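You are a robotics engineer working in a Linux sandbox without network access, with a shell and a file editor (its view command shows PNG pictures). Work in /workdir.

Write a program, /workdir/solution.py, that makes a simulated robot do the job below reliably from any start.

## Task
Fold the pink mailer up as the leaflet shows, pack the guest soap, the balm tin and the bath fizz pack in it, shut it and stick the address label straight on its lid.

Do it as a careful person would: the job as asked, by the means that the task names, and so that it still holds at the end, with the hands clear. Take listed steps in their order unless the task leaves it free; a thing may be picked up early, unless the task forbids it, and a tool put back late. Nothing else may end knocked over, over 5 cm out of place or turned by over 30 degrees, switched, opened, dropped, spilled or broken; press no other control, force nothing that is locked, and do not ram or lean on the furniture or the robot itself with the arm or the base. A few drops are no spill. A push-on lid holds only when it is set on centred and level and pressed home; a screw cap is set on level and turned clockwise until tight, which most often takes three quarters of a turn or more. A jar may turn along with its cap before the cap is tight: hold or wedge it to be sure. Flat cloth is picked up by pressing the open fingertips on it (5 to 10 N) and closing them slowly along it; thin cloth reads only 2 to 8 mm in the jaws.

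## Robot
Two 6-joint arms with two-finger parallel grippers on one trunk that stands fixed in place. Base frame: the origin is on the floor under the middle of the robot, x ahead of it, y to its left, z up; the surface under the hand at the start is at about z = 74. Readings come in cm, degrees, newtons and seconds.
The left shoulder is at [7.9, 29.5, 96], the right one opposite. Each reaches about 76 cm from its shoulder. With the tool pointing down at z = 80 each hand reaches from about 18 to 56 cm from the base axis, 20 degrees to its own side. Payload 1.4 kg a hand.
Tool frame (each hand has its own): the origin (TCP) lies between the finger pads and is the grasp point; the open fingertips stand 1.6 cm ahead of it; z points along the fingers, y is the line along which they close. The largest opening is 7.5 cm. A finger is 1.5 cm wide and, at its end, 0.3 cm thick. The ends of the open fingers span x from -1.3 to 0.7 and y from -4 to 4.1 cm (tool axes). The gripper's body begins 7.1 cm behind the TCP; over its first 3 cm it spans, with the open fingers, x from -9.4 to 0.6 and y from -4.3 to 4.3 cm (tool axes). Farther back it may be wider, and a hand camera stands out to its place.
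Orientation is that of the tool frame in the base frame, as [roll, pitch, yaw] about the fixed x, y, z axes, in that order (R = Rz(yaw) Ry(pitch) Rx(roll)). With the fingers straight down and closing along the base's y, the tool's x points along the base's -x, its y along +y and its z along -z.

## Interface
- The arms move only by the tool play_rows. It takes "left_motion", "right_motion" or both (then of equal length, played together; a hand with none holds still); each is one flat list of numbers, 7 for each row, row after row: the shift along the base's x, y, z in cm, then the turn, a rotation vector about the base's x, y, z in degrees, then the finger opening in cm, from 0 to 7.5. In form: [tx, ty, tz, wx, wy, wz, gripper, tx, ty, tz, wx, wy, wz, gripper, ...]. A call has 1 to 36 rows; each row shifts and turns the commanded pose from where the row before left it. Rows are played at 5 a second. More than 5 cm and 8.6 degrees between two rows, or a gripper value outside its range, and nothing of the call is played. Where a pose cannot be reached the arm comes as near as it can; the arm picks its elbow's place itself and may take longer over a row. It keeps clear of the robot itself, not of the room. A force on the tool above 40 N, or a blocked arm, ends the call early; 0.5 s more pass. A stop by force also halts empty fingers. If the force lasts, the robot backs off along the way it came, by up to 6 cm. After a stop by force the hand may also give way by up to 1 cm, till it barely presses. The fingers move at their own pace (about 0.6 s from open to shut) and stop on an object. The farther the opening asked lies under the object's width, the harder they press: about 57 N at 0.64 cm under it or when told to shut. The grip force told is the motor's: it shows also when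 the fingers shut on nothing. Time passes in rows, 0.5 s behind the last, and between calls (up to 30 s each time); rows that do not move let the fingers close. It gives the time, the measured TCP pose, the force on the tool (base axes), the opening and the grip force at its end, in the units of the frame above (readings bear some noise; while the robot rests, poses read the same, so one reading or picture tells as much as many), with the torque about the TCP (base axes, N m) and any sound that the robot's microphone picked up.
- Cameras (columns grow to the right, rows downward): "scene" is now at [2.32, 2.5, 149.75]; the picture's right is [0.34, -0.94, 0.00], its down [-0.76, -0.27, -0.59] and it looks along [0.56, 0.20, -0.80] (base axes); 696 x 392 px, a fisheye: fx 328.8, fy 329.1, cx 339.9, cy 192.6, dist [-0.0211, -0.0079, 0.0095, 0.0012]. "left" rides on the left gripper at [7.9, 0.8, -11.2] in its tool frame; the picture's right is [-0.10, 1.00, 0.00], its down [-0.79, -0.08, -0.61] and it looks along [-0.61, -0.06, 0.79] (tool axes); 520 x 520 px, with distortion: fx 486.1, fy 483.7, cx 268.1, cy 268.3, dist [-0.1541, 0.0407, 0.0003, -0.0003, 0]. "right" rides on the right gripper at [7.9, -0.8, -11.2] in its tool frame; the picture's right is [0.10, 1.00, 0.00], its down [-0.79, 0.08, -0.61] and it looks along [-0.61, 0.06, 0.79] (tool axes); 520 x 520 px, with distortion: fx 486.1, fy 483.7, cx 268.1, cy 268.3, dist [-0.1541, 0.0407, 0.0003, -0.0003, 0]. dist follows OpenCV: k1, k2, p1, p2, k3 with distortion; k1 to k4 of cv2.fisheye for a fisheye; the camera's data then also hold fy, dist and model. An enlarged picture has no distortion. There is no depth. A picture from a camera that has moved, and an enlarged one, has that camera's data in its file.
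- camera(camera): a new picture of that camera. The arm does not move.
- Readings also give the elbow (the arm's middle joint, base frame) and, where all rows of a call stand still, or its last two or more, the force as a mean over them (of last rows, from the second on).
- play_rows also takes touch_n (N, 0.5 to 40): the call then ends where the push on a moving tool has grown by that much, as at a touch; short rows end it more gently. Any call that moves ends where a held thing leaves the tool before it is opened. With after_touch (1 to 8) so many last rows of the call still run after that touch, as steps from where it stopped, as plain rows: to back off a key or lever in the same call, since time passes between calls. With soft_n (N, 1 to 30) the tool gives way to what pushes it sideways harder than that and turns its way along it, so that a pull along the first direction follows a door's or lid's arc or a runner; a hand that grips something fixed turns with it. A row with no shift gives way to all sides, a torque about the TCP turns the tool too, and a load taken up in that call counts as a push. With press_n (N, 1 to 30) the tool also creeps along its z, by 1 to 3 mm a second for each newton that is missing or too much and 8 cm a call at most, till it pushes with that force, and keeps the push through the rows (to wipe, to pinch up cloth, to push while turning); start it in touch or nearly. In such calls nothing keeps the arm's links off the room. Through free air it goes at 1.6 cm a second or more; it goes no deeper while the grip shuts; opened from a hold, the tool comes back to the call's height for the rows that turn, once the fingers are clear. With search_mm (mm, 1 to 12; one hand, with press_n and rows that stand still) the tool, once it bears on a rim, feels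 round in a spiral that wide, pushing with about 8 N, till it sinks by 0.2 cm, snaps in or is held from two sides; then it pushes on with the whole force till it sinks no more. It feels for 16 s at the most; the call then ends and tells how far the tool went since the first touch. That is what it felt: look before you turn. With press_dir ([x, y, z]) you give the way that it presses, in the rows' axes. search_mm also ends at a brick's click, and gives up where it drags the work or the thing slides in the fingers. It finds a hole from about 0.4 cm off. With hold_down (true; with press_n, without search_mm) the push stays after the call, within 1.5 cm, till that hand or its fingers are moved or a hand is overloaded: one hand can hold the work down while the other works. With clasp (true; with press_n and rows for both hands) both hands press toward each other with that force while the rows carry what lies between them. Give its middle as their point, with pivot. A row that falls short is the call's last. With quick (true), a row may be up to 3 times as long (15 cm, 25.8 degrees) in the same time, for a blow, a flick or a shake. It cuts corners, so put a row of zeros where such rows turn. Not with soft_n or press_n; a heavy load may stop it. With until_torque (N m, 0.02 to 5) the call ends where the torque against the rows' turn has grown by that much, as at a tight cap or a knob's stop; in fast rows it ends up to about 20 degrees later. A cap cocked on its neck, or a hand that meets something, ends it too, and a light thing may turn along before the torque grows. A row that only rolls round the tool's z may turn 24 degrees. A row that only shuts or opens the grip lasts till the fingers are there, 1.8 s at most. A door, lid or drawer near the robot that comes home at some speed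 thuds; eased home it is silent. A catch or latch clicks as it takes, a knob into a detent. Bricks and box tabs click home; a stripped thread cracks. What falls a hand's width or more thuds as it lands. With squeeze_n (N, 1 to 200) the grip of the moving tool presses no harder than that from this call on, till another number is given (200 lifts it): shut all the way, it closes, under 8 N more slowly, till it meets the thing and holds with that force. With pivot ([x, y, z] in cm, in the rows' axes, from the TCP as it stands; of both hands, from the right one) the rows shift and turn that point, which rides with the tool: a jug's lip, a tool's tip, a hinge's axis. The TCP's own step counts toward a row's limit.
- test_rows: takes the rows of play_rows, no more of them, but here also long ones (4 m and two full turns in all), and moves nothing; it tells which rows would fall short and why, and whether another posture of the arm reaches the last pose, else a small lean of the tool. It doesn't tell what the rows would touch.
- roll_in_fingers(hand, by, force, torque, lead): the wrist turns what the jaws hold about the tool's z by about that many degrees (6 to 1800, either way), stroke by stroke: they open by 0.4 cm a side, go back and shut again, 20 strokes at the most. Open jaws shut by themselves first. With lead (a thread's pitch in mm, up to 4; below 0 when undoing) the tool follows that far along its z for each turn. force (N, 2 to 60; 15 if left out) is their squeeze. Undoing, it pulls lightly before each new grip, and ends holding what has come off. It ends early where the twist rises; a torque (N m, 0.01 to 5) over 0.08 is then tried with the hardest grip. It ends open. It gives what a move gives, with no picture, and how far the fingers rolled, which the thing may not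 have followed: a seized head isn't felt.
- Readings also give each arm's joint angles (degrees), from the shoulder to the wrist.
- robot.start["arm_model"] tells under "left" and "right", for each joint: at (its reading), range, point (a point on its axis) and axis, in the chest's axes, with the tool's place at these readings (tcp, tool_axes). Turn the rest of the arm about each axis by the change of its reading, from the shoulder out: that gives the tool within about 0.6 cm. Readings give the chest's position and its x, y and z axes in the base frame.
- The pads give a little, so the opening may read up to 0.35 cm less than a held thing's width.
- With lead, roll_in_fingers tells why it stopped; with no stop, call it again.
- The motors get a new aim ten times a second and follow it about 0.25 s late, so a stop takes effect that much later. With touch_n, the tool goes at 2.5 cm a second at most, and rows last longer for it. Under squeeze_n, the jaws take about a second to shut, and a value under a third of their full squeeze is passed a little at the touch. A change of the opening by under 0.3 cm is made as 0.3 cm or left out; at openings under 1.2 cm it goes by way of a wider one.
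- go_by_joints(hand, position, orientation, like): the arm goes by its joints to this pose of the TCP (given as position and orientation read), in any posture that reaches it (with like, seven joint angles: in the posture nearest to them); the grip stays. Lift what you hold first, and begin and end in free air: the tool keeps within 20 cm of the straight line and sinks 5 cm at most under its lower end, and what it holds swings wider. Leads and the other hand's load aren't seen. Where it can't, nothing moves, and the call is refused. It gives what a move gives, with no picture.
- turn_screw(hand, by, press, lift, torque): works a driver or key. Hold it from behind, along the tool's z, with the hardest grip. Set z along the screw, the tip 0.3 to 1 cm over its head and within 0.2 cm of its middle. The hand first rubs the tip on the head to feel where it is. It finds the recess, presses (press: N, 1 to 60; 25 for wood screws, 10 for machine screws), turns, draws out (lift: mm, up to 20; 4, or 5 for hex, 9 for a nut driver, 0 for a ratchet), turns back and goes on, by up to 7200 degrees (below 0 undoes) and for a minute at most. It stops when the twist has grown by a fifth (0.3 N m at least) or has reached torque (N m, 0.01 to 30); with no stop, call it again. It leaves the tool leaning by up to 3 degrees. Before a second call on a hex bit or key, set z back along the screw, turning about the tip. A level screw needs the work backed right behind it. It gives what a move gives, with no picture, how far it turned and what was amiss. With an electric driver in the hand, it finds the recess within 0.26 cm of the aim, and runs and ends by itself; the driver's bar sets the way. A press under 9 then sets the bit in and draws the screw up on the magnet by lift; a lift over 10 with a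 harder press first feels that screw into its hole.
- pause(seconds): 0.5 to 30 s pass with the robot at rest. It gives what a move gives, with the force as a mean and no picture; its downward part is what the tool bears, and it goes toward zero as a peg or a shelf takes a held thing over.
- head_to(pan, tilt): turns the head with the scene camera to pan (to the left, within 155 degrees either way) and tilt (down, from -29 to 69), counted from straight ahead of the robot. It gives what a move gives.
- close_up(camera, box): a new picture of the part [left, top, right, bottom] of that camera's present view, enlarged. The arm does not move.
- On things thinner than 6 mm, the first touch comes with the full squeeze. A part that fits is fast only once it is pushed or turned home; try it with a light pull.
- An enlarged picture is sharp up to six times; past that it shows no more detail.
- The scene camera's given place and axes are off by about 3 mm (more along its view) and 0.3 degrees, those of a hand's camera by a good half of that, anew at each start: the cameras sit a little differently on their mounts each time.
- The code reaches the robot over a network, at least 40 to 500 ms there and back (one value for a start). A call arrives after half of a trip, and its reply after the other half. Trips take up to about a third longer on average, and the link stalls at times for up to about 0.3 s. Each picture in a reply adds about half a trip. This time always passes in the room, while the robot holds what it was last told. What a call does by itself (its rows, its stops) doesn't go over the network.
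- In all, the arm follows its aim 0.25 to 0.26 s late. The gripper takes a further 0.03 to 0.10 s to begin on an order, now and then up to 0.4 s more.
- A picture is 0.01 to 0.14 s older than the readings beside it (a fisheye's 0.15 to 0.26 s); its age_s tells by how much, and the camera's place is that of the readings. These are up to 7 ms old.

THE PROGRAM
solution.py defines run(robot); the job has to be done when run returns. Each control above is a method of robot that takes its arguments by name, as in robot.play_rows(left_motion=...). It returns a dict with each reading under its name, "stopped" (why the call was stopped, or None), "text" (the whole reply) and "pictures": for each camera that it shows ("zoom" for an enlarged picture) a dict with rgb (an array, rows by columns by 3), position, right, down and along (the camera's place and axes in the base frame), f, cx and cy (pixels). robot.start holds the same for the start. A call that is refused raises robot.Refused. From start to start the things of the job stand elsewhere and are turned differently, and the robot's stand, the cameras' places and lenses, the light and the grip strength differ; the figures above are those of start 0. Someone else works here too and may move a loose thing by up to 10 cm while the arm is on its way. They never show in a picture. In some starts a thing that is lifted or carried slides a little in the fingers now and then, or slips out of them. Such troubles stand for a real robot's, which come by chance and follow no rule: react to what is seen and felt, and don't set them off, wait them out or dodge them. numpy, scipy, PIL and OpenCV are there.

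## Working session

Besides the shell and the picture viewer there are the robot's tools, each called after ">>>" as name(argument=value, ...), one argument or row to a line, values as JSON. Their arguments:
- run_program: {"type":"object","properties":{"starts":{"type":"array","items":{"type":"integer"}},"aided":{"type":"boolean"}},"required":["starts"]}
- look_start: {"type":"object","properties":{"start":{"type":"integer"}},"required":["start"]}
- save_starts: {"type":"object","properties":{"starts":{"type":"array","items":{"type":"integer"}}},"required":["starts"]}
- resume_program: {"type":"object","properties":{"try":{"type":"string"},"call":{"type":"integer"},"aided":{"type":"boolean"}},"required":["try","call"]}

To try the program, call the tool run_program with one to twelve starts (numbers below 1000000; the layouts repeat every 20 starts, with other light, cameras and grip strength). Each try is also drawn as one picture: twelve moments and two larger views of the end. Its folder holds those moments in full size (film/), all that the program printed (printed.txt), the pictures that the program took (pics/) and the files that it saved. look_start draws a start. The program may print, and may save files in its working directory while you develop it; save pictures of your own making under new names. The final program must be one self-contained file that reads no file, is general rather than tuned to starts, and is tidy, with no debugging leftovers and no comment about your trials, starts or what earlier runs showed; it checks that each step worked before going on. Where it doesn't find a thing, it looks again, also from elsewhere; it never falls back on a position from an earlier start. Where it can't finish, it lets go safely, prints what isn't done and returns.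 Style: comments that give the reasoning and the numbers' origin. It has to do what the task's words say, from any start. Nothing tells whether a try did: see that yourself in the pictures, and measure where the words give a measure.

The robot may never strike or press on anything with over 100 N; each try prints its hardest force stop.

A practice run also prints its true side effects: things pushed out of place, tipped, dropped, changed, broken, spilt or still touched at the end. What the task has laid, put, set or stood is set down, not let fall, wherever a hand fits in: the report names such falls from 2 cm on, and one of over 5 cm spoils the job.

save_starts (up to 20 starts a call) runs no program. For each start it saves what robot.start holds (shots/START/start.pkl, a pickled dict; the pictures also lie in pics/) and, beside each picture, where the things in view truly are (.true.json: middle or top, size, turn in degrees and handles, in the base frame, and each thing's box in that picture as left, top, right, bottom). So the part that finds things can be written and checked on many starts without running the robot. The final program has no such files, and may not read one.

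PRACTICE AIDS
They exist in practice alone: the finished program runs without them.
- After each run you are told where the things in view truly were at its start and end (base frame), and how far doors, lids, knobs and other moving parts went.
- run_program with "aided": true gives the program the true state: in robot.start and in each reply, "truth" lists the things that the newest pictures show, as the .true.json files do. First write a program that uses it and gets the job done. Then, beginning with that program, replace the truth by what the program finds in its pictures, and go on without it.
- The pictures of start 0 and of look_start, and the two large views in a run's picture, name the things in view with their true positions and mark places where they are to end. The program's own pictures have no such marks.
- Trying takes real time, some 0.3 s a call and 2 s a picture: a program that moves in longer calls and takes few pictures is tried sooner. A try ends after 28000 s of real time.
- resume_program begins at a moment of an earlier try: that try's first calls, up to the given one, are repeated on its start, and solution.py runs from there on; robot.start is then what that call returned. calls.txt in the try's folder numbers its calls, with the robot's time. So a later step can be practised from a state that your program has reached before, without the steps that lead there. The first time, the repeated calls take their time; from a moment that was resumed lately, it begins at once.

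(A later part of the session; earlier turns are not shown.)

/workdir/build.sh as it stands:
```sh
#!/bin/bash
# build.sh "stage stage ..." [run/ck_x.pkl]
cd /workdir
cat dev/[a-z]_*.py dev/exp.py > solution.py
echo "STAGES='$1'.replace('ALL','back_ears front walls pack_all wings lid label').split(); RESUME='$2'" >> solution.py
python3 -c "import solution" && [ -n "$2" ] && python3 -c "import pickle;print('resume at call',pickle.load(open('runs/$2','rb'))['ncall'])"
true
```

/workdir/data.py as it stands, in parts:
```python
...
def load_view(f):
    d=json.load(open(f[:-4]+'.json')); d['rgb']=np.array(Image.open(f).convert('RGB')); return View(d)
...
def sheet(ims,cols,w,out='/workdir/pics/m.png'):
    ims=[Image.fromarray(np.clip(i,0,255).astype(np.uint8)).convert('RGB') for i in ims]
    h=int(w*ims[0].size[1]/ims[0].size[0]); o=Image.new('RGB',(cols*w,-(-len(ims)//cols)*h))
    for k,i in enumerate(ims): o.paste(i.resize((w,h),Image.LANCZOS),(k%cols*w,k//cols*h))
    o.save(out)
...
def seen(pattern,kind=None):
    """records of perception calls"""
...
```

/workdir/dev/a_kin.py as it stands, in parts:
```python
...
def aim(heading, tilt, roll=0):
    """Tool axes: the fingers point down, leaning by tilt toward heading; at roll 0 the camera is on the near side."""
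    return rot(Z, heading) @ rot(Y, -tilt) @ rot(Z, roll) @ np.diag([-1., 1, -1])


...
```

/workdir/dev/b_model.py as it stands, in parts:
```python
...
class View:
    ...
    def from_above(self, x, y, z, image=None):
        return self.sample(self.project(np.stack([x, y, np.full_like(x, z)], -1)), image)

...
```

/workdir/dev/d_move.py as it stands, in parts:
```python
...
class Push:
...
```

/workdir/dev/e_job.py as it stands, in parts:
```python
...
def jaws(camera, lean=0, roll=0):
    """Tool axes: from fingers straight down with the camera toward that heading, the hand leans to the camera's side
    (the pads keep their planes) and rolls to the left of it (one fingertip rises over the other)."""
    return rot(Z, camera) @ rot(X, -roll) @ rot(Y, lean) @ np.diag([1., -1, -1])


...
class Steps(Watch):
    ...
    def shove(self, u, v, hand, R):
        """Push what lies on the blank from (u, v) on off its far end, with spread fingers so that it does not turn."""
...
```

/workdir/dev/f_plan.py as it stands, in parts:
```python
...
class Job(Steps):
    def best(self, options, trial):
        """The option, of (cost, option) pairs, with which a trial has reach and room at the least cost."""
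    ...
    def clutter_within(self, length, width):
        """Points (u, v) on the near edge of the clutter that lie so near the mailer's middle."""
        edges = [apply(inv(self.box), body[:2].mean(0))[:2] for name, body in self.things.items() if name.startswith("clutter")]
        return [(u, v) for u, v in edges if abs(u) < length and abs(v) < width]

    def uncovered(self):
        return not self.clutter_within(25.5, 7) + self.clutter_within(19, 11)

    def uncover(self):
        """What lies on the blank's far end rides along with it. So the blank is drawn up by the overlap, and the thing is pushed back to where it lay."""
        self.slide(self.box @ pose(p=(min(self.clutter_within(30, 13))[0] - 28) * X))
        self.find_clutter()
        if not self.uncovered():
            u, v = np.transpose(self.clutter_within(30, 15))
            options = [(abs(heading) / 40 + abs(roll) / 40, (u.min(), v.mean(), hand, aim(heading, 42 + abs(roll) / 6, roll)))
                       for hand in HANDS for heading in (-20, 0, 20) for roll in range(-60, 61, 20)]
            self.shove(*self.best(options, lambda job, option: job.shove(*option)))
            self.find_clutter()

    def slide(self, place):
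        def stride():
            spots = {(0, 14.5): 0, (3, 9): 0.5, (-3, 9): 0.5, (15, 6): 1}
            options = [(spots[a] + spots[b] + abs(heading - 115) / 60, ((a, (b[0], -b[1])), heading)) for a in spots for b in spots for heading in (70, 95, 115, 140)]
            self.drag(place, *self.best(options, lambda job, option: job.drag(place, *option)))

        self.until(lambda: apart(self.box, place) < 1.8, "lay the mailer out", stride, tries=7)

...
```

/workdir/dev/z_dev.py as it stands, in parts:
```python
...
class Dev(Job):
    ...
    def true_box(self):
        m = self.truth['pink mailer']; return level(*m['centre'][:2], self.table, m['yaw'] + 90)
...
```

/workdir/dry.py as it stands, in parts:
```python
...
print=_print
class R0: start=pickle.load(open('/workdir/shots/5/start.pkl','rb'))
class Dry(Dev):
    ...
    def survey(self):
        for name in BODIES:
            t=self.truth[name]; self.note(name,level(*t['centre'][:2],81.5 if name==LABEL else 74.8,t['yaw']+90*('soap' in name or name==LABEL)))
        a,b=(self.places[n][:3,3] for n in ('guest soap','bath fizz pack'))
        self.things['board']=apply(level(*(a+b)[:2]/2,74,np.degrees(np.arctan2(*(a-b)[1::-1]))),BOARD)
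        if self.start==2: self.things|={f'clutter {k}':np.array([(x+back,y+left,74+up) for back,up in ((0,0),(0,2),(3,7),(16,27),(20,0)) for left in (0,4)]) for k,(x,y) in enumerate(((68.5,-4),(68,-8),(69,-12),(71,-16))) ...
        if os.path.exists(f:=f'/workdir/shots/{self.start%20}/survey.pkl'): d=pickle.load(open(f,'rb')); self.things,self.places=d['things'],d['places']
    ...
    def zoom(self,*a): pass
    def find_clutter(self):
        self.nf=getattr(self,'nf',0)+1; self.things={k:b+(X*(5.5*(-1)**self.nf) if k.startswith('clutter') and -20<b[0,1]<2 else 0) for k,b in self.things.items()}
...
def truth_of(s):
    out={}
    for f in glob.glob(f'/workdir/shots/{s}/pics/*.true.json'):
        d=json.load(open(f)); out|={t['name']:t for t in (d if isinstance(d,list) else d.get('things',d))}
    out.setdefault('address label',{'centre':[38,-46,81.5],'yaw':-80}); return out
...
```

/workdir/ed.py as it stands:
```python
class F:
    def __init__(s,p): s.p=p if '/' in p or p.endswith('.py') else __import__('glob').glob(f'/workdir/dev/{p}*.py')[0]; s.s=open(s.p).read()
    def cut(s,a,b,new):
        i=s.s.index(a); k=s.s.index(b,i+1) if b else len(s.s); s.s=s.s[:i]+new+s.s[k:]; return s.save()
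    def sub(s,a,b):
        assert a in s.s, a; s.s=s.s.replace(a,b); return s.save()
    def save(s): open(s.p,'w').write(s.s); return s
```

>>> resume_program(
  try="114_start22",
  call=42,
  aided=true,
)

```text
start 22: the program ran to its end; ended at 352 s after 99 calls; force stops 0; side effects: child tee was pushed out of place; picture: runs/116_start22/film.png
truly, at the start (base frame, cm): pink mailer middle [45.6, -5.5, 74.2], turned -87.0 degrees; guest soap middle [43.8, 33.9, 75.9], turned -94.0 degrees; pink mailer inside top [46.0, -5.5, 74.3], turned -87.0 degrees; balm tin middle [51.6, 33.3, 75.8], turned -94.0 degrees; bath fizz pack middle [59.4, 32.7, 76.0], turned -94.0 degrees; address label middle [48.0, -34.4, 81.5], turned -65.0 degrees; label feeder middle [51.4, -32.7, 77.7], turned -65.0 degrees; pink mailer right inner wall middle [46.6, -22.9, 74.2], turned to -0.0 degrees (shut 90.0, open 0.0); pink mailer right wall top middle [46.4, -20.0, 74.2], turned to -0.0 degrees (shut 90.0, open 0.0); pink mailer right front ear middle [38.1, -16.9, 74.2], turned to 0.0 degrees (shut 90.0, open 0.0); gift board middle [51.6, 33.3, 74.4], turned -94.0 degrees; pink mailer right outer wall middle [46.3, -17.0, 74.2], turned to 0.0 degrees (shut 90.0, open 0.0); pink mailer right back ear middle [54.4, -16.0, 74.2], turned to -0.0 degrees (shut 90.0, open 0.0)
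truly, at the end (base frame, cm): pink mailer middle [32.0, -0.9, 74.1], turned -89.0 degrees; guest soap middle [43.8, 33.9, 75.9], turned -94.0 degrees; pink mailer inside top [32.4, -0.9, 74.3], turned -89.0 degrees; balm tin middle [51.6, 33.3, 75.8], turned -94.0 degrees; bath fizz pack middle [59.4, 32.7, 76.0], turned -94.0 degrees; address label middle [48.0, -34.4, 81.5], turned -65.0 degrees; label feeder middle [51.4, -32.7, 77.7], turned -65.0 degrees; gift board middle [51.6, 33.3, 74.4], turned -94.0 degrees; pink mailer right inner wall middle [32.4, -18.3, 74.2], turned to 0.1 degrees (shut 90.0, open 0.0); pink mailer left inner wall middle [31.6, 16.5, 74.2], turned to 0.0 degrees (shut 90.0, open 0.0); pink mailer right wall top middle [32.3, -15.4, 74.2], turned to -0.0 degrees (shut 90.0, open 0.0); pink mailer left wall top middle [31.6, 13.6, 74.2], turned to 0.0 degrees (shut 90.0, open 0.0); pink mailer right front ear middle [24.0, -12.0, 74.2], turned to 0.0 degrees (shut 90.0, open 0.0); pink mailer right outer wall middle [32.2, -12.4, 74.2], turned to 0.0 degrees (shut 90.0, open 0.0); pink mailer left outer wall middle [31.7, 10.6, 74.2], turned to 0.0 degrees (shut 90.0, open 0.0); pink mailer left front ear middle [23.5, 9.9, 74.2], turned to 0.0 degrees (shut 90.0, open 0.0)
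truly, parts that move: pink mailer right inner wall turns from 90 (shut) to 0 (open) degrees: -0 at the start, -0 to 0.2 on the way, 0.1 at the end; pink mailer right wall top turns from 90 (shut) to 0 (open) degrees: -0 at the start, -0 to 0.2 on the way, -0 at the end; pink mailer right front ear turns from 90 (shut) to 0 (open) degrees: 0 at the start, 0 to 0 on the way, 0 at the end; pink mailer right outer wall turns from 90 (shut) to 0 (open) degrees: 0 at the start, 0 to 0.1 on the way, 0 at the end; pink mailer right back ear turns from 90 (shut) to 0 (open) degrees: -0 at the start, -0 to 167.2 on the way, 88.1 at the end; pink mailer left wall top turns from 90 (shut) to 0 (open) degrees: -0 at the start, -0.1 to 0.1 on the way, 0 at the end; pink mailer left inner wall turns from 90 (shut) to 0 (open) degrees: -0 at the start, -0 to 0.2 on the way, 0 at the end; pink mailer left outer wall turns from 90 (shut) to 0 (open) degrees: -0 at the start, -0 to -0 on the way, 0 at the end
```

```bash
cd /workdir && ./P 116_start22 42 100 | cut -c1-170 | grep -vE "^[0-9]+ l\[[-0-9. ]+ 22\.[0-9]\]"; grep -E "best|Mishap" runs/116_start22/log.txt | cut -c1-200; python3 - <<'F'
exec(open('/workdir/data.py').read())
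D=[d for d in seen('116_start22','look') if 42<d.n<100]
x,y=np.meshgrid(np.arange(95,35,-.15),np.arange(22,-38,-.15),indexing='ij')
print([d.n for d in D][:12]); sheet([d.view.from_above(x,y,74.) for d in D[:12]],6,260)
F
```

```text
43 l[ 1.3 14.3 7.2] e[-0.6 0.2 -0.4] f[ 0.4 -0.2 0.4] w2.0/0
44 @ 057 box[ 0.3 -0.1 0.2] -0/0
45 l[ 1.7 14.4 0.2] e[ 0. -0.1 -0.1] f[-0.1 0.1 -6.2] w2.0/0
46 r[ 1.7 -14.1 7.6] e[-0.2 -0.1 0. ] f[ 0.7 0.2 -0.3] w2.0/0
47 r[ 1.6 -15.2 0.4] e[-0.1 -0.7 0.2] f[-1.4 -1.7 3.7] w2.0/0
48 l[-8.5 15. 0. ] e[-1.8 0.5 -0.2] f[ -0.4 -3. -14.4] w2.0/0 r[ -7.3 -14.7 0.3] e[-0.6 -0.2 -0.1] f[-3. -0.3 -4.3] w2.0/0 box[-3. -0.2 0.2] -6/0
49 l[-2.6 14.2 7.9] e[ 0.7 -0.3 0.6] f[-0.2 -1. -3.7] w2.0/0 r[ -1.2 -14.2 8.2] e[0.8 0.1 0.5] f[-0.5 -0.1 -0.4] w2.0/0 box[ 2.2 -0.2 0.2] -6/0
51 @ 067 box[ 0.3 -0.1 0.2] -0/0
52 l[ 1.2 14.3 7.3] e[-0.2 0.2 -0.3] f[ 0.5 -0.5 -1. ] w2.0/0
53 @ 070 box[ 0.3 -0.2 0.2] -0/0
54 l[ 1.3 14.5 0.1] e[ 0.2 0. -0.1] f[-0.3 -0.2 -6.7] w2.0/0 box[ 0.2 -0.1 0.2] -0/0
55 r[ -0.1 -14.1 7.5] e[-0.4 -0. -0. ] f[ 0.9 0.1 -0.2] w2.0/0
56 r[ 0.1 -14.4 0.3] e[-0. 0.1 0. ] f[-0.2 -0.3 -6.1] w2.0/0
57 l[-4.8 14.4 0.2] e[-0.2 0.2 -0.1] f[-2.6 -1.7 -9.9] w2.0/1 r[ -1.1 -14.5 0.2] e[-0.7 0.1 -0.1] f[-2.8 -0.9 -5.8] w2.0/0 box[-1.4 -0.2 0.2] 4/0
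58 l[-0.7 14.1 7.8] e[ 0.4 -0.2 0.4] f[-0.2 -0.7 -2.5] w2.0/0 r[ -0. -13.7 8. ] e[0.5 0.2 0.5] f[-0.1 -0.1 -1.5] w2.0/0 box[ 0.5 -0.1 0.2] -3/0
60 @ 080 box[ 0.3 -0.2 0.2] -0/0
62 l[-0.3 4.9 7. ] e[-0.4 0.3 -0.6] f[ 0.3 -0.6 -0.6] w0.0/45
63 @ 084 box[ 0.3 -0.2 0.2] -0/0
64 l[-0.3 5.2 -0. ] e[-0.3 0.3 -0.3] f[ -0.2 -0.2 -14.2] w0.0/44 box[ 0.3 -0.2 0.1] -0/0
65 r[28.9 -2.5 3. ] e[0.5 0.3 1.3] f[ 0.3 -0.5 -0.6] w5.0/0 box[ 0.3 -0.1 0.1] -0/0
66 r[23.9 -3. 2.9] e[-0.4 -0.2 -0.8] f[-0.4 -0.2 1. ] w5.0/0
67 l[-0. 4.6 7.5] e[ 0.2 -0.1 0.2] f[-0.1 -0.2 -0.8] w0.0/45 box[ 0.2 -0.1 0.2] -0/0
69 @ 092 box[ 0.2 -0.1 0.2] -0/0
71 l[ 0.9 14. 7.2] e[-0.2 0. -0.3] f[-0.3 0.3 1. ] w2.1/0
72 @ 095 box[ 0.2 -0.1 0.2] -0/0
73 l[ 1. 14.4 0.2] e[ 0.1 -0.1 -0.1] f[-0.2 -0. -6.6] w2.1/0
74 r[ 1. -14.1 7.5] e[-0.2 -0. -0.1] f[ 0.5 0.2 -0.3] w2.0/0
75 r[ 0.9 -14.5 0.3] e[0. 0. 0.] f[-0.1 0.1 -7.2] w2.0/0
76 l[-3.7 14.5 0.2] e[-0.3 0. -0.1] f[-2.9 -0.7 -9. ] w2.1/1 r[ -4. -14.6 0.3] e[-0.7 -0.1 0. ] f[-2.6 0.7 -9.4] w2.0/1 box[-3.5 -0.1 0.2] -0/0
77 l[-0.2 13.7 8.1] e[ 0.8 -0.3 0.6] f[-0.7 -0.2 -2. ] w2.1/0 r[ -0.7 -13.8 8.2] e[0.6 0.3 0.7] f[-0.5 -0.5 -0.4] w2.0/0 box[-0.8 -0.1 0.1] -0/0
79 @ 104 box[ 0.3 -0.1 0.2] 0/0
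81 l[ 1.6 12.3 7.1] e[-0.3 0.1 -0.4] f[0. 0.1 0.8] w2.1/0
82 @ 108 box[ 0.3 -0.1 0.2] 0/0
83 l[ 1.9 12.4 0.2] e[ 0.2 -0.2 -0.1] f[-0.5 0.5 -5.4] w2.1/0
84 r[ 1.4 -16. 7.3] e[-0.5 -0.1 -0.3] f[ 0.7 0.5 -1.1] w2.0/0
85 r[ 1.6 -16.3 0.3] e[-0.1 0. 0.1] f[ 0.1 0.2 -8. ] w2.0/0
86 l[-7. 21.9 0.2] e[-0.2 -0.1 -0.1] f[-2.4 3.2 -4.8] w2.1/0 r[-7.1 -7.5 0.4] e[-0.6 -0.4 0. ] f[-1.2 3.7 -9.9] w2.0/0 box[-5. 6.9 0.2] -5/0
87 l[-0.9 15.2 7.9] e[ 0.8 -0.6 0.4] f[-1.4 1.4 1.3] w2.1/0 r[ -1.3 -12.1 8.2] e[0.7 0.4 0.7] f[-0.3 0. -2.1] w2.0/0 box[0.1 1.2 0.2] -5/0
88 l[-7. 45.9 22. ] e[ 0. -0.1 -0.4] f[-0.1 0.5 3.3] w2.1/0 r[ -7. -46. 22.8] e[-0. -0. 0.4] f[ 0. 0.5 -2.4] w2.0/0
89 @ 116 box[ 0.3 -0.2 0.2] 0/0
90 l[ 0.2 14.6 7. ] e[-0.4 0.1 -0.5] f[ 0.2 -0.1 0.7] w2.1/0
91 @ 119 box[ 0.3 -0.2 0.2] 0/0
92 l[ 0.7 14.7 0.2] e[ 0.4 -0.3 -0. ] f[-0.5 0.3 -6.1] w2.1/0
93 r[ -0.8 -13.8 7.4] e[-0.4 -0.3 -0. ] f[ 0.5 0.9 -2.1] w2.0/0
94 r[ -0.6 -14.1 0.3] e[0. 0. 0.1] f[-0.3 0.4 -8.3] w2.0/0
95 l[-1.6 12.3 0.3] e[-0.1 -0.3 0. ] f[-1.9 -1.9 -5.8] w2.1/0 r[ 2. -16.1 0.4] e[-0.3 0.1 0. ] f[ 2.8 -2.5 -6.1] w2.0/0 box[ 0.4 -1.9 0.2] 8/0
96 l[ 0.5 12.8 7.9] e[ 0.8 -0.5 0.4] f[-1.1 0.5 -0.6] w2.1/0 r[ 1.1 -13.9 8.2] e[0.7 0.4 0.6] f[-0.2 -0.1 -2.7] w2.0/0 box[ 0. -0.7 0.2] 2/0
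98 @ 127 box[ 0.3 -0.1 0.2] 0/0
99 r[ 2.5 -6.7 7.6] e[-0.3 -0.2 -0. ] f[ 0.9 1.3 -2. ] w0.0/45
100 @ 129 box[ 0.3 -0.1 0.2] 0/0
   best back_ears 14.9 [((0, 14.5), (0, -14.5)), 115] {'feeder': 1.7, 'clutter': 13.2}
   best back_ears 3.6 [((0, 14.5), (0, -14.5)), 115] {'clutter': 3.6}
   best back_ears 6.0 [np.float64(25.450333370811606), np.float64(-2.5478508003944205), 'right', [0.7, 0.0, -0.7]] {'clutter': 5.5}
   best back_ears 5.5 [((0, 14.5), (0, -14.5)), 115] {'clutter': 5.5}
   best back_ears 5.3 [((0, 14.5), (0, -14.5)), 115] {'clutter': 5.3}
[44, 51, 53, 60, 63, 69, 72, 79, 82, 89, 91, 98]
```

View /workdir/pics/m.png

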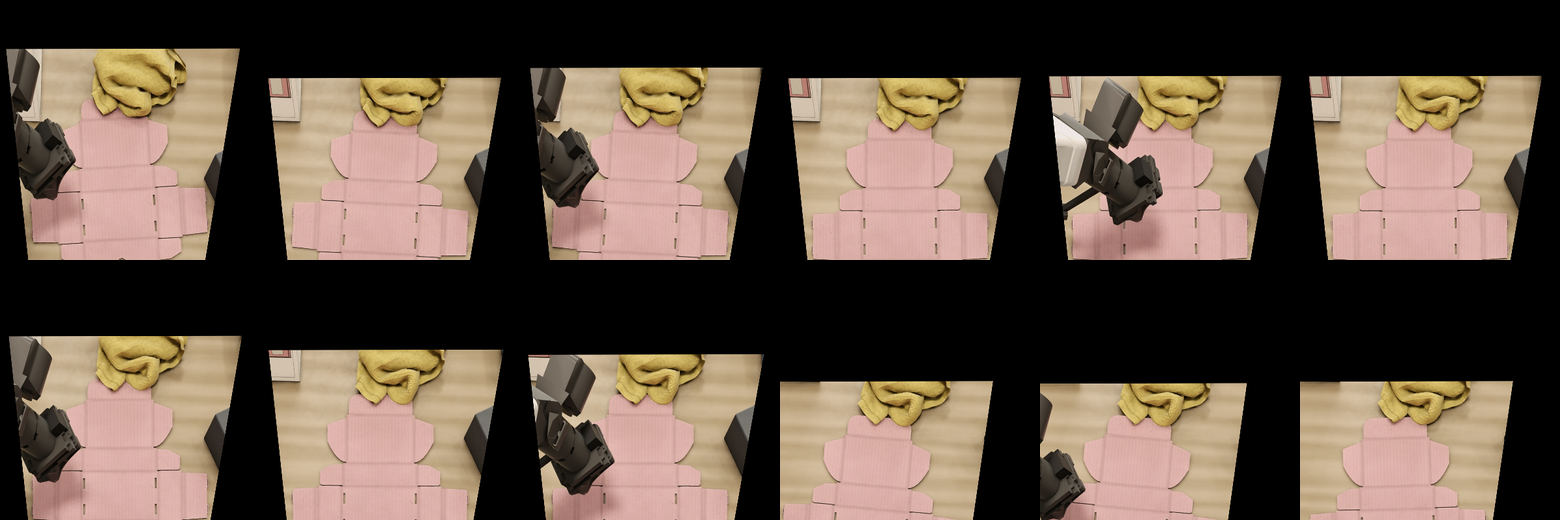

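```bash
cd /workdir && PYTHONPATH=. python3 - <<'F'
from ed import F
F('e_').sub('for along in (u - 1.5, 28))','for along in (u - 3, 35))').sub('height = 0.7 + 2.5','height = 0.5 + 2.5').sub('(end, Push(self.box[:3, 0])), rest=2)','(end, Push(self.box[:3, 0] - 0.5 * Z)), rest=2)')
F('f_').sub('[0] - 28) * X))','[0] - 34) * X))')
F
./build.sh "back_ears" 114_start22/ck_x_v.pkl
```

```text
resume at call 42
```

>>> resume_program(
  try="114_start22",
  call=42,
  aided=true,
)

```text
start 22: the program ran to its end; ended at 322 s after 90 calls; force stops 0; side effects: child tee was pushed out of place; picture: runs/117_start22/film.png
truly, at the start (base frame, cm): pink mailer middle [45.6, -5.5, 74.2], turned -87.0 degrees; guest soap middle [43.8, 33.9, 75.9], turned -94.0 degrees; pink mailer inside top [46.0, -5.5, 74.3], turned -87.0 degrees; balm tin middle [51.6, 33.3, 75.8], turned -94.0 degrees; bath fizz pack middle [59.4, 32.7, 76.0], turned -94.0 degrees; address label middle [48.0, -34.4, 81.5], turned -65.0 degrees; label feeder middle [51.4, -32.7, 77.7], turned -65.0 degrees; pink mailer right inner wall middle [46.6, -22.9, 74.2], turned to -0.0 degrees (shut 90.0, open 0.0); pink mailer right wall top middle [46.4, -20.0, 74.2], turned to -0.0 degrees (shut 90.0, open 0.0); pink mailer right front ear middle [38.1, -16.9, 74.2], turned to 0.0 degrees (shut 90.0, open 0.0); gift board middle [51.6, 33.3, 74.4], turned -94.0 degrees; pink mailer right outer wall middle [46.3, -17.0, 74.2], turned to 0.0 degrees (shut 90.0, open 0.0); pink mailer right back ear middle [54.4, -16.0, 74.2], turned to -0.0 degrees (shut 90.0, open 0.0)
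truly, at the end (base frame, cm): pink mailer middle [32.2, -1.1, 74.1], turned -89.0 degrees; guest soap middle [43.8, 33.9, 75.9], turned -94.0 degrees; pink mailer inside top [32.6, -1.1, 74.3], turned -89.0 degrees; balm tin middle [51.6, 33.3, 75.8], turned -94.0 degrees; bath fizz pack middle [59.4, 32.7, 76.0], turned -94.0 degrees; address label middle [48.0, -34.4, 81.5], turned -65.0 degrees; label feeder middle [51.4, -32.7, 77.7], turned -65.0 degrees; pink mailer right inner wall middle [32.5, -18.5, 74.2], turned to 0.0 degrees (shut 90.0, open 0.0); gift board middle [51.6, 33.3, 74.4], turned -94.0 degrees; pink mailer left inner wall middle [31.8, 16.3, 74.2], turned to 0.0 degrees (shut 90.0, open 0.0); pink mailer right wall top middle [32.5, -15.6, 74.2], turned to 0.0 degrees (shut 90.0, open 0.0); pink mailer left wall top middle [31.9, 13.4, 74.2], turned to -0.0 degrees (shut 90.0, open 0.0); pink mailer right front ear middle [24.2, -12.2, 74.2], turned to 0.0 degrees (shut 90.0, open 0.0); pink mailer right outer wall middle [32.4, -12.6, 74.2], turned to 0.0 degrees (shut 90.0, open 0.0); pink mailer left outer wall middle [32.0, 10.4, 74.2], turned to 0.0 degrees (shut 90.0, open 0.0); pink mailer left front ear middle [23.8, 9.7, 74.2], turned to 0.0 degrees (shut 90.0, open 0.0)
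truly, parts that move: pink mailer right inner wall turns from 90 (shut) to 0 (open) degrees: -0 at the start, -0 to -0 on the way, 0 at the end; pink mailer right wall top turns from 90 (shut) to 0 (open) degrees: -0 at the start, -0 to 0.1 on the way, 0 at the end; pink mailer right front ear turns from 90 (shut) to 0 (open) degrees: 0 at the start, 0 to 0 on the way, 0 at the end; pink mailer right outer wall turns from 90 (shut) to 0 (open) degrees: 0 at the start, 0 to 0 on the way, 0 at the end; pink mailer right back ear turns from 90 (shut) to 0 (open) degrees: -0 at the start, -0 to 169.6 on the way, 88.6 at the end; pink mailer left wall top turns from 90 (shut) to 0 (open) degrees: -0 at the start, -0.1 to 0.1 on the way, -0 at the end; pink mailer left inner wall turns from 90 (shut) to 0 (open) degrees: -0 at the start, -0 to 0.2 on the way, 0 at the end; pink mailer left outer wall turns from 90 (shut) to 0 (open) degrees: -0 at the start, -0.1 to -0 on the way, 0 at the end
```

```bash
cd /workdir && r=$(ls runs | tail -1); ./P $r 42 100 | cut -c1-130 | grep -E "w5.0|w4.9"; grep -E "best|Mishap" runs/$r/log.txt | cut -c1-200; cat > /tmp/tee2.py <<'F'
exec(open('/workdir/data.py').read())
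r=sys.argv[1]
x,y=np.meshgrid(np.arange(95,45,-.15),np.arange(17,-33,-.15),indexing='ij'); ims=[]
for f in sorted(glob.glob(f'/workdir/runs/{r}/pics/*zoom.png')):
    v=load_view(f)
    if v.f[0]<900: ims.append(v.from_above(x,y,74.))
D=[d for d in seen(r,'look')]
ims=[D[0].view.from_above(x,y,74.)]+ims+[D[k].view.from_above(x,y,74.) for k in (-1,)]
for im in ims:
    for k in range(0,333,33): im[k,::4]=0; im[::4,k]=0
sheet(ims,4,380)
F
python3 /tmp/tee2.py $r
```

```text
   best back_ears 14.9 [((0, 14.5), (0, -14.5)), 115] {'feeder': 1.7, 'clutter': 13.2}
   best back_ears 2.6 [((0, 14.5), (0, -14.5)), 115] {'clutter': 2.6}
   best back_ears 1.0 [((0, 14.5), (0, -14.5)), 115] {'clutter': 1.0}
```

View /workdir/pics/m.png

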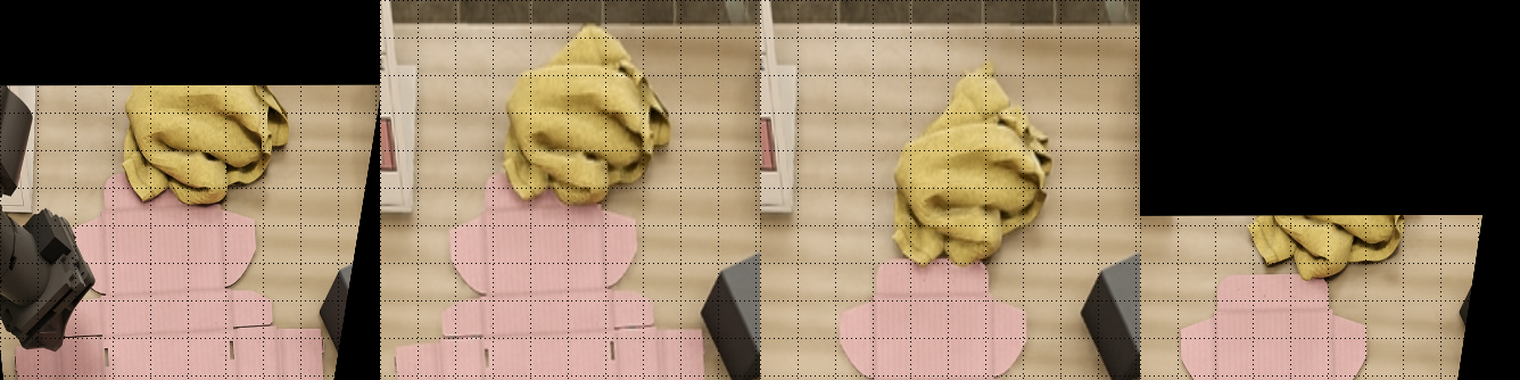

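```bash
cd /workdir && PYTHONPATH=. python3 - <<'F'
from ed import F
F('f_').cut('''        if not self.uncovered():
''','''    def slide''','''        u, v = np.transpose(self.clutter_within(36, 13))
        options = [(abs(heading) / 40 + abs(roll) / 40, (u.min(), v[u < u.min() + 6].mean(), hand, aim(heading, 42 + abs(roll) / 6, roll)))
                   for hand in HANDS for heading in (-20, 0, 20) for roll in range(-60, 61, 20)]
        self.shove(*self.best(options, lambda job, option: job.shove(*option)))
        self.find_clutter()

''')
F
./build.sh "back_ears" 114_start22/ck_x_v.pkl
```

```text
resume at call 42
```

>>> resume_program(
  try="114_start22",
  call=42,
  aided=true,
)

```text
start 22: the program ran to its end; ended at 386 s after 109 calls; force stops 0; side effects: none; picture: runs/118_start22/film.png
truly, at the start (base frame, cm): pink mailer middle [45.6, -5.5, 74.2], turned -87.0 degrees; guest soap middle [43.8, 33.9, 75.9], turned -94.0 degrees; pink mailer inside top [46.0, -5.5, 74.3], turned -87.0 degrees; balm tin middle [51.6, 33.3, 75.8], turned -94.0 degrees; bath fizz pack middle [59.4, 32.7, 76.0], turned -94.0 degrees; address label middle [48.0, -34.4, 81.5], turned -65.0 degrees; label feeder middle [51.4, -32.7, 77.7], turned -65.0 degrees; pink mailer right inner wall middle [46.6, -22.9, 74.2], turned to -0.0 degrees (shut 90.0, open 0.0); pink mailer right wall top middle [46.4, -20.0, 74.2], turned to -0.0 degrees (shut 90.0, open 0.0); pink mailer right front ear middle [38.1, -16.9, 74.2], turned to 0.0 degrees (shut 90.0, open 0.0); gift board middle [51.6, 33.3, 74.4], turned -94.0 degrees; pink mailer right outer wall middle [46.3, -17.0, 74.2], turned to 0.0 degrees (shut 90.0, open 0.0); pink mailer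 right back ear middle [54.4, -16.0, 74.2], turned to -0.0 degrees (shut 90.0, open 0.0)
truly, at the end (base frame, cm): pink mailer middle [32.5, -1.0, 74.2], turned -90.0 degrees; guest soap middle [43.8, 33.9, 75.9], turned -94.0 degrees; pink mailer inside top [32.9, -1.0, 74.3], turned -90.0 degrees; balm tin middle [51.6, 33.3, 75.8], turned -94.0 degrees; bath fizz pack middle [59.4, 32.7, 76.0], turned -94.0 degrees; address label middle [48.0, -34.4, 81.5], turned -65.0 degrees; label feeder middle [51.4, -32.7, 77.7], turned -65.0 degrees; pink mailer right inner wall middle [32.5, -18.5, 74.2], turned to 0.0 degrees (shut 90.0, open 0.0); gift board middle [51.6, 33.3, 74.4], turned -94.0 degrees; pink mailer left inner wall middle [32.6, 16.4, 74.2], turned to 0.0 degrees (shut 90.0, open 0.0); pink mailer right wall top middle [32.5, -15.5, 74.2], turned to 0.0 degrees (shut 90.0, open 0.0); pink mailer left wall top middle [32.6, 13.4, 74.2], turned to -0.0 degrees (shut 90.0, open 0.0); pink mailer right front ear middle [24.3, -12.0, 74.2], turned to 0.1 degrees (shut 90.0, open 0.0); pink mailer right outer wall middle [32.5, -12.5, 74.2], turned to 0.0 degrees (shut 90.0, open 0.0); pink mailer left front ear middle [24.4, 10.0, 74.2], turned to 0.1 degrees (shut 90.0, open 0.0); pink mailer left outer wall middle [32.6, 10.5, 74.2], turned to 0.1 degrees (shut 90.0, open 0.0)
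truly, parts that move: pink mailer right inner wall turns from 90 (shut) to 0 (open) degrees: -0 at the start, -0 to 0.1 on the way, 0 at the end; pink mailer right wall top turns from 90 (shut) to 0 (open) degrees: -0 at the start, -0.1 to 0.2 on the way, 0 at the end; pink mailer right front ear turns from 90 (shut) to 0 (open) degrees: 0 at the start, 0 to 0.1 on the way, 0.1 at the end; pink mailer right outer wall turns from 90 (shut) to 0 (open) degrees: 0 at the start, 0 to 0.5 on the way, 0 at the end; pink mailer right back ear turns from 90 (shut) to 0 (open) degrees: -0 at the start, -0 to 170.6 on the way, 89 at the end; pink mailer left wall top turns from 90 (shut) to 0 (open) degrees: -0 at the start, -0.1 to 0.2 on the way, -0 at the end; pink mailer left inner wall turns from 90 (shut) to 0 (open) degrees: -0 at the start, -0 to 0.2 on the way, 0 at the end; pink mailer left outer wall turns from 90 (shut) to 0 (open) degrees: -0 at the start, -0 to 0.1 on the way, 0.1 at the end
```

```bash
cd /workdir && r=$(ls runs | tail -1); ./P $r 42 100 | cut -c1-130 | grep -E "w5.0|w4.9"; grep -E "best|Mishap" runs/$r/log.txt | cut -c1-200; python3 /tmp/tee2.py $r
```

```text
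84 r[35.7 -2.4 2.1] e[0.3 0.8 0.6] f[ 1.4 -0.4 -1.2] w5.0/0 box[ 1.6 -0.2 0.1] 3/0
85 r[23.8 -3.4 3. ] e[-0. -0.2 -0.5] f[-2. -0.2 2.6] w5.0/0
87 l[-6.5 52.4 22.6] e[ 0.1 -0.1 0.2] f[-0.5 0.4 -0.5] w0.0/44 r[-10.4 -39.3 22.6] e[0.2 0.1 0.2] f[-0.8 -0.7 -0.4] w5.0/0
   best back_ears 14.9 [((0, 14.5), (0, -14.5)), 115] {'feeder': 1.7, 'clutter': 13.2}
   best back_ears 1.7 [((0, 14.5), (0, -14.5)), 115] {'clutter': 1.7}
   best back_ears 5.4 [np.float64(26.370758743446032), np.float64(-2.987487895664334), 'right', [0.7, 0.0, -0.7]] {'clutter': 4.9}
```

View /workdir/pics/m.png

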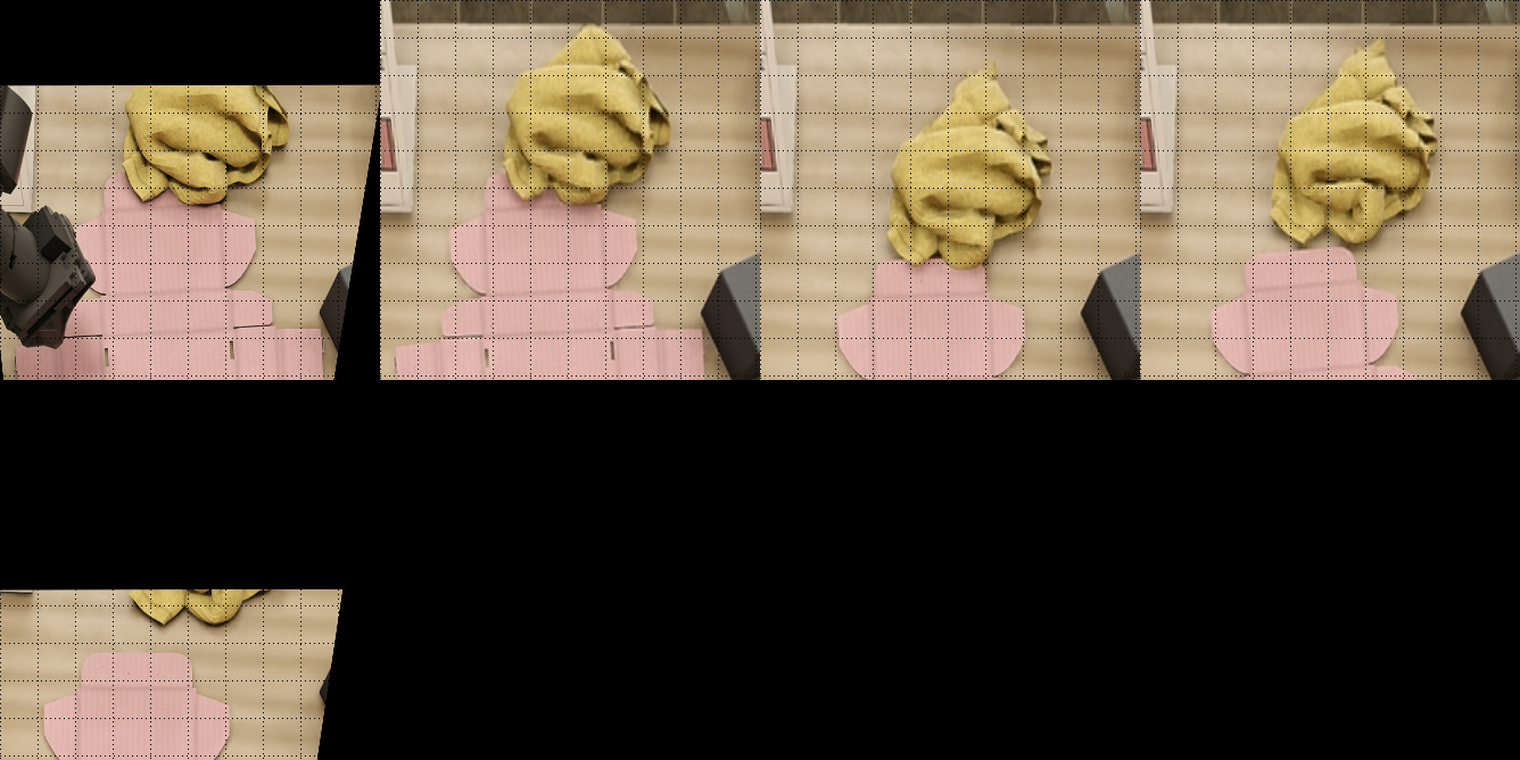

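```bash
cd /workdir && PYTHONPATH=. python3 - <<'F'
from ed import F
F('e_').sub('for along in (u - 3, 35))','for along in (u - 1, 38))').sub('height = 0.5 + 2.5','height = 0.7 + 2.5').sub('jaws(-100 * s, 36), 15)','jaws(-100 * s, 36), 20)')
F
python3 - <<'F'
exec(open('/workdir/data.py').read())
for s in range(20):
    j=Dry(R0); j.truth=truth_of(s); j.box=j.true_box(); j.start=s; j.survey(); print(s,os.path.exists(f'/workdir/shots/{s}/survey.pkl'),np.round(min(j.clutter_within(60,9)+[(99,0)]),1),end='; ')
F
DBG=1 ./D "survey back_ears" 2; ./build.sh "prepare x_v ALL"; ./P 114_start28 369 396 | grep -E "label" | cut -c1-200 | sed -E 's/ e\[.*w[0-9.]+\/[0-9]+//'
```

```text
0 True [30.2 -3.4]; 1 True [31.6  4.6]; 2 True [23.2 -3.7]; 3 True [29.6 -8.7]; 4 True [33.  -3.9]; 5 True [32.9 -8.7]; 6 True [33.3 -7.4]; 7 True [33.1  1.9]; 8 True [28.4  4.1]; 9 True [27.7 -6.3]; 10 True [31.3  6.1]; 11 True [36.  -2.4]; 12 True [31.   1.7]; 13 True [26.9  6.7]; 14 True [32.9 -6.4]; 15 True [34.3  2.9]; 16 True [30.7 -7.2]; 17 True [26.4  8.7]; 18 True [33.  -5.4]; 19 True [34.1  7.2]; 2: best back_ears 14.4 [((0, 14.5), (0, -14.5)), 115] {feeder:drag: 2.1, clutter:drag: 12.4} best back_ears 7.5 [np.float64(28.5), np.float64(-3.4), right, [0.8, 0.0, -0.6]] {clutter:shove: 6.0}
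   confirm 371 label None
375 r[-17.6 -27.9 9.9] box[-0.6 -0. 0.1] -0/0 tuck label[37.5, -31.8, 83.1] 35.0/19 [81.5, 84.6]
376 r[-17. -27.3 17.9] box[-0.6 -0. 0.1] -0/0 tuck label[37.5, -31.7, 89.9] 34.0/39 [87.1, 92.6]
377 @ 426 box[-0.6 -0. 0.1] -0/0 tuck label[37.5, -31.7, 89.9] 34.0/39 [87.1, 92.6]
378 r[-3.3 -2.1 16.8] box[-0.9 1.2 0.1] -0/0 tuck label[47.2, -5.6, 89.8] 11.0/23 [88.1, 91.4]
379 @ 428 box[-0.6 -0.2 0.1] 0/0 tuck label[47.2, -5.6, 89.8] 11.0/23 [88.1, 91.4]
   confirm 380 label [ 0.3 -0.6 -0.1  0.9]
381 r[-3.2 -1.4 6. ] box[-0.9 1.2 0.1] -1/0 tuck label[47.5, -4.9, 80.2] 10.0/3 [79.3, 81.0]
382 l[ 2.3 -2.4 13.2] box[-0.9 1.2 0.1] -1/0 tuck label[47.5, -4.9, 80.2] 9.0/2 [79.3, 81.0]
384 r[-7. -1.4 6.4] box[-1. 1.1 0.1] -0/0 tuck label[47.3, -5.0, 79.4] 10.0/2 [79.2, 79.6]
389 @ 439 box[-0.5 -0.1 0.1] -0/0 tuck label[47.3, -5.0, 79.4] 10.0/2 [79.2, 79.6]
390 l[-2. -2.9 5.2] box[-0.5 0. 0.1] -0/0 tuck label[47.2, -5.0, 79.4] 10.0/2 [79.2, 79.6]
391 l[-1.9 -3.3 13.6] box[-0.5 0. 0.1] -0/0 tuck label[47.3, -5.0, 79.4] 10.0/2 [79.2, 79.6]
392 l[-13. 51. 22.8] box[-0.5 0. 0.1] -0/0 tuck label[47.3, -5.0, 79.4] 10.0/2 [79.2, 79.6]
393 @ 443 box[-0.5 0. 0.1] -0/0 tuck label[47.3, -5.0, 79.4] 10.0/2 [79.2, 79.6]
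   confirm 394 label [ 0.4 -1.3  0.  -1. ]
   confirm 395 label [ 0.4 -1.3  0.  -1. ]
```

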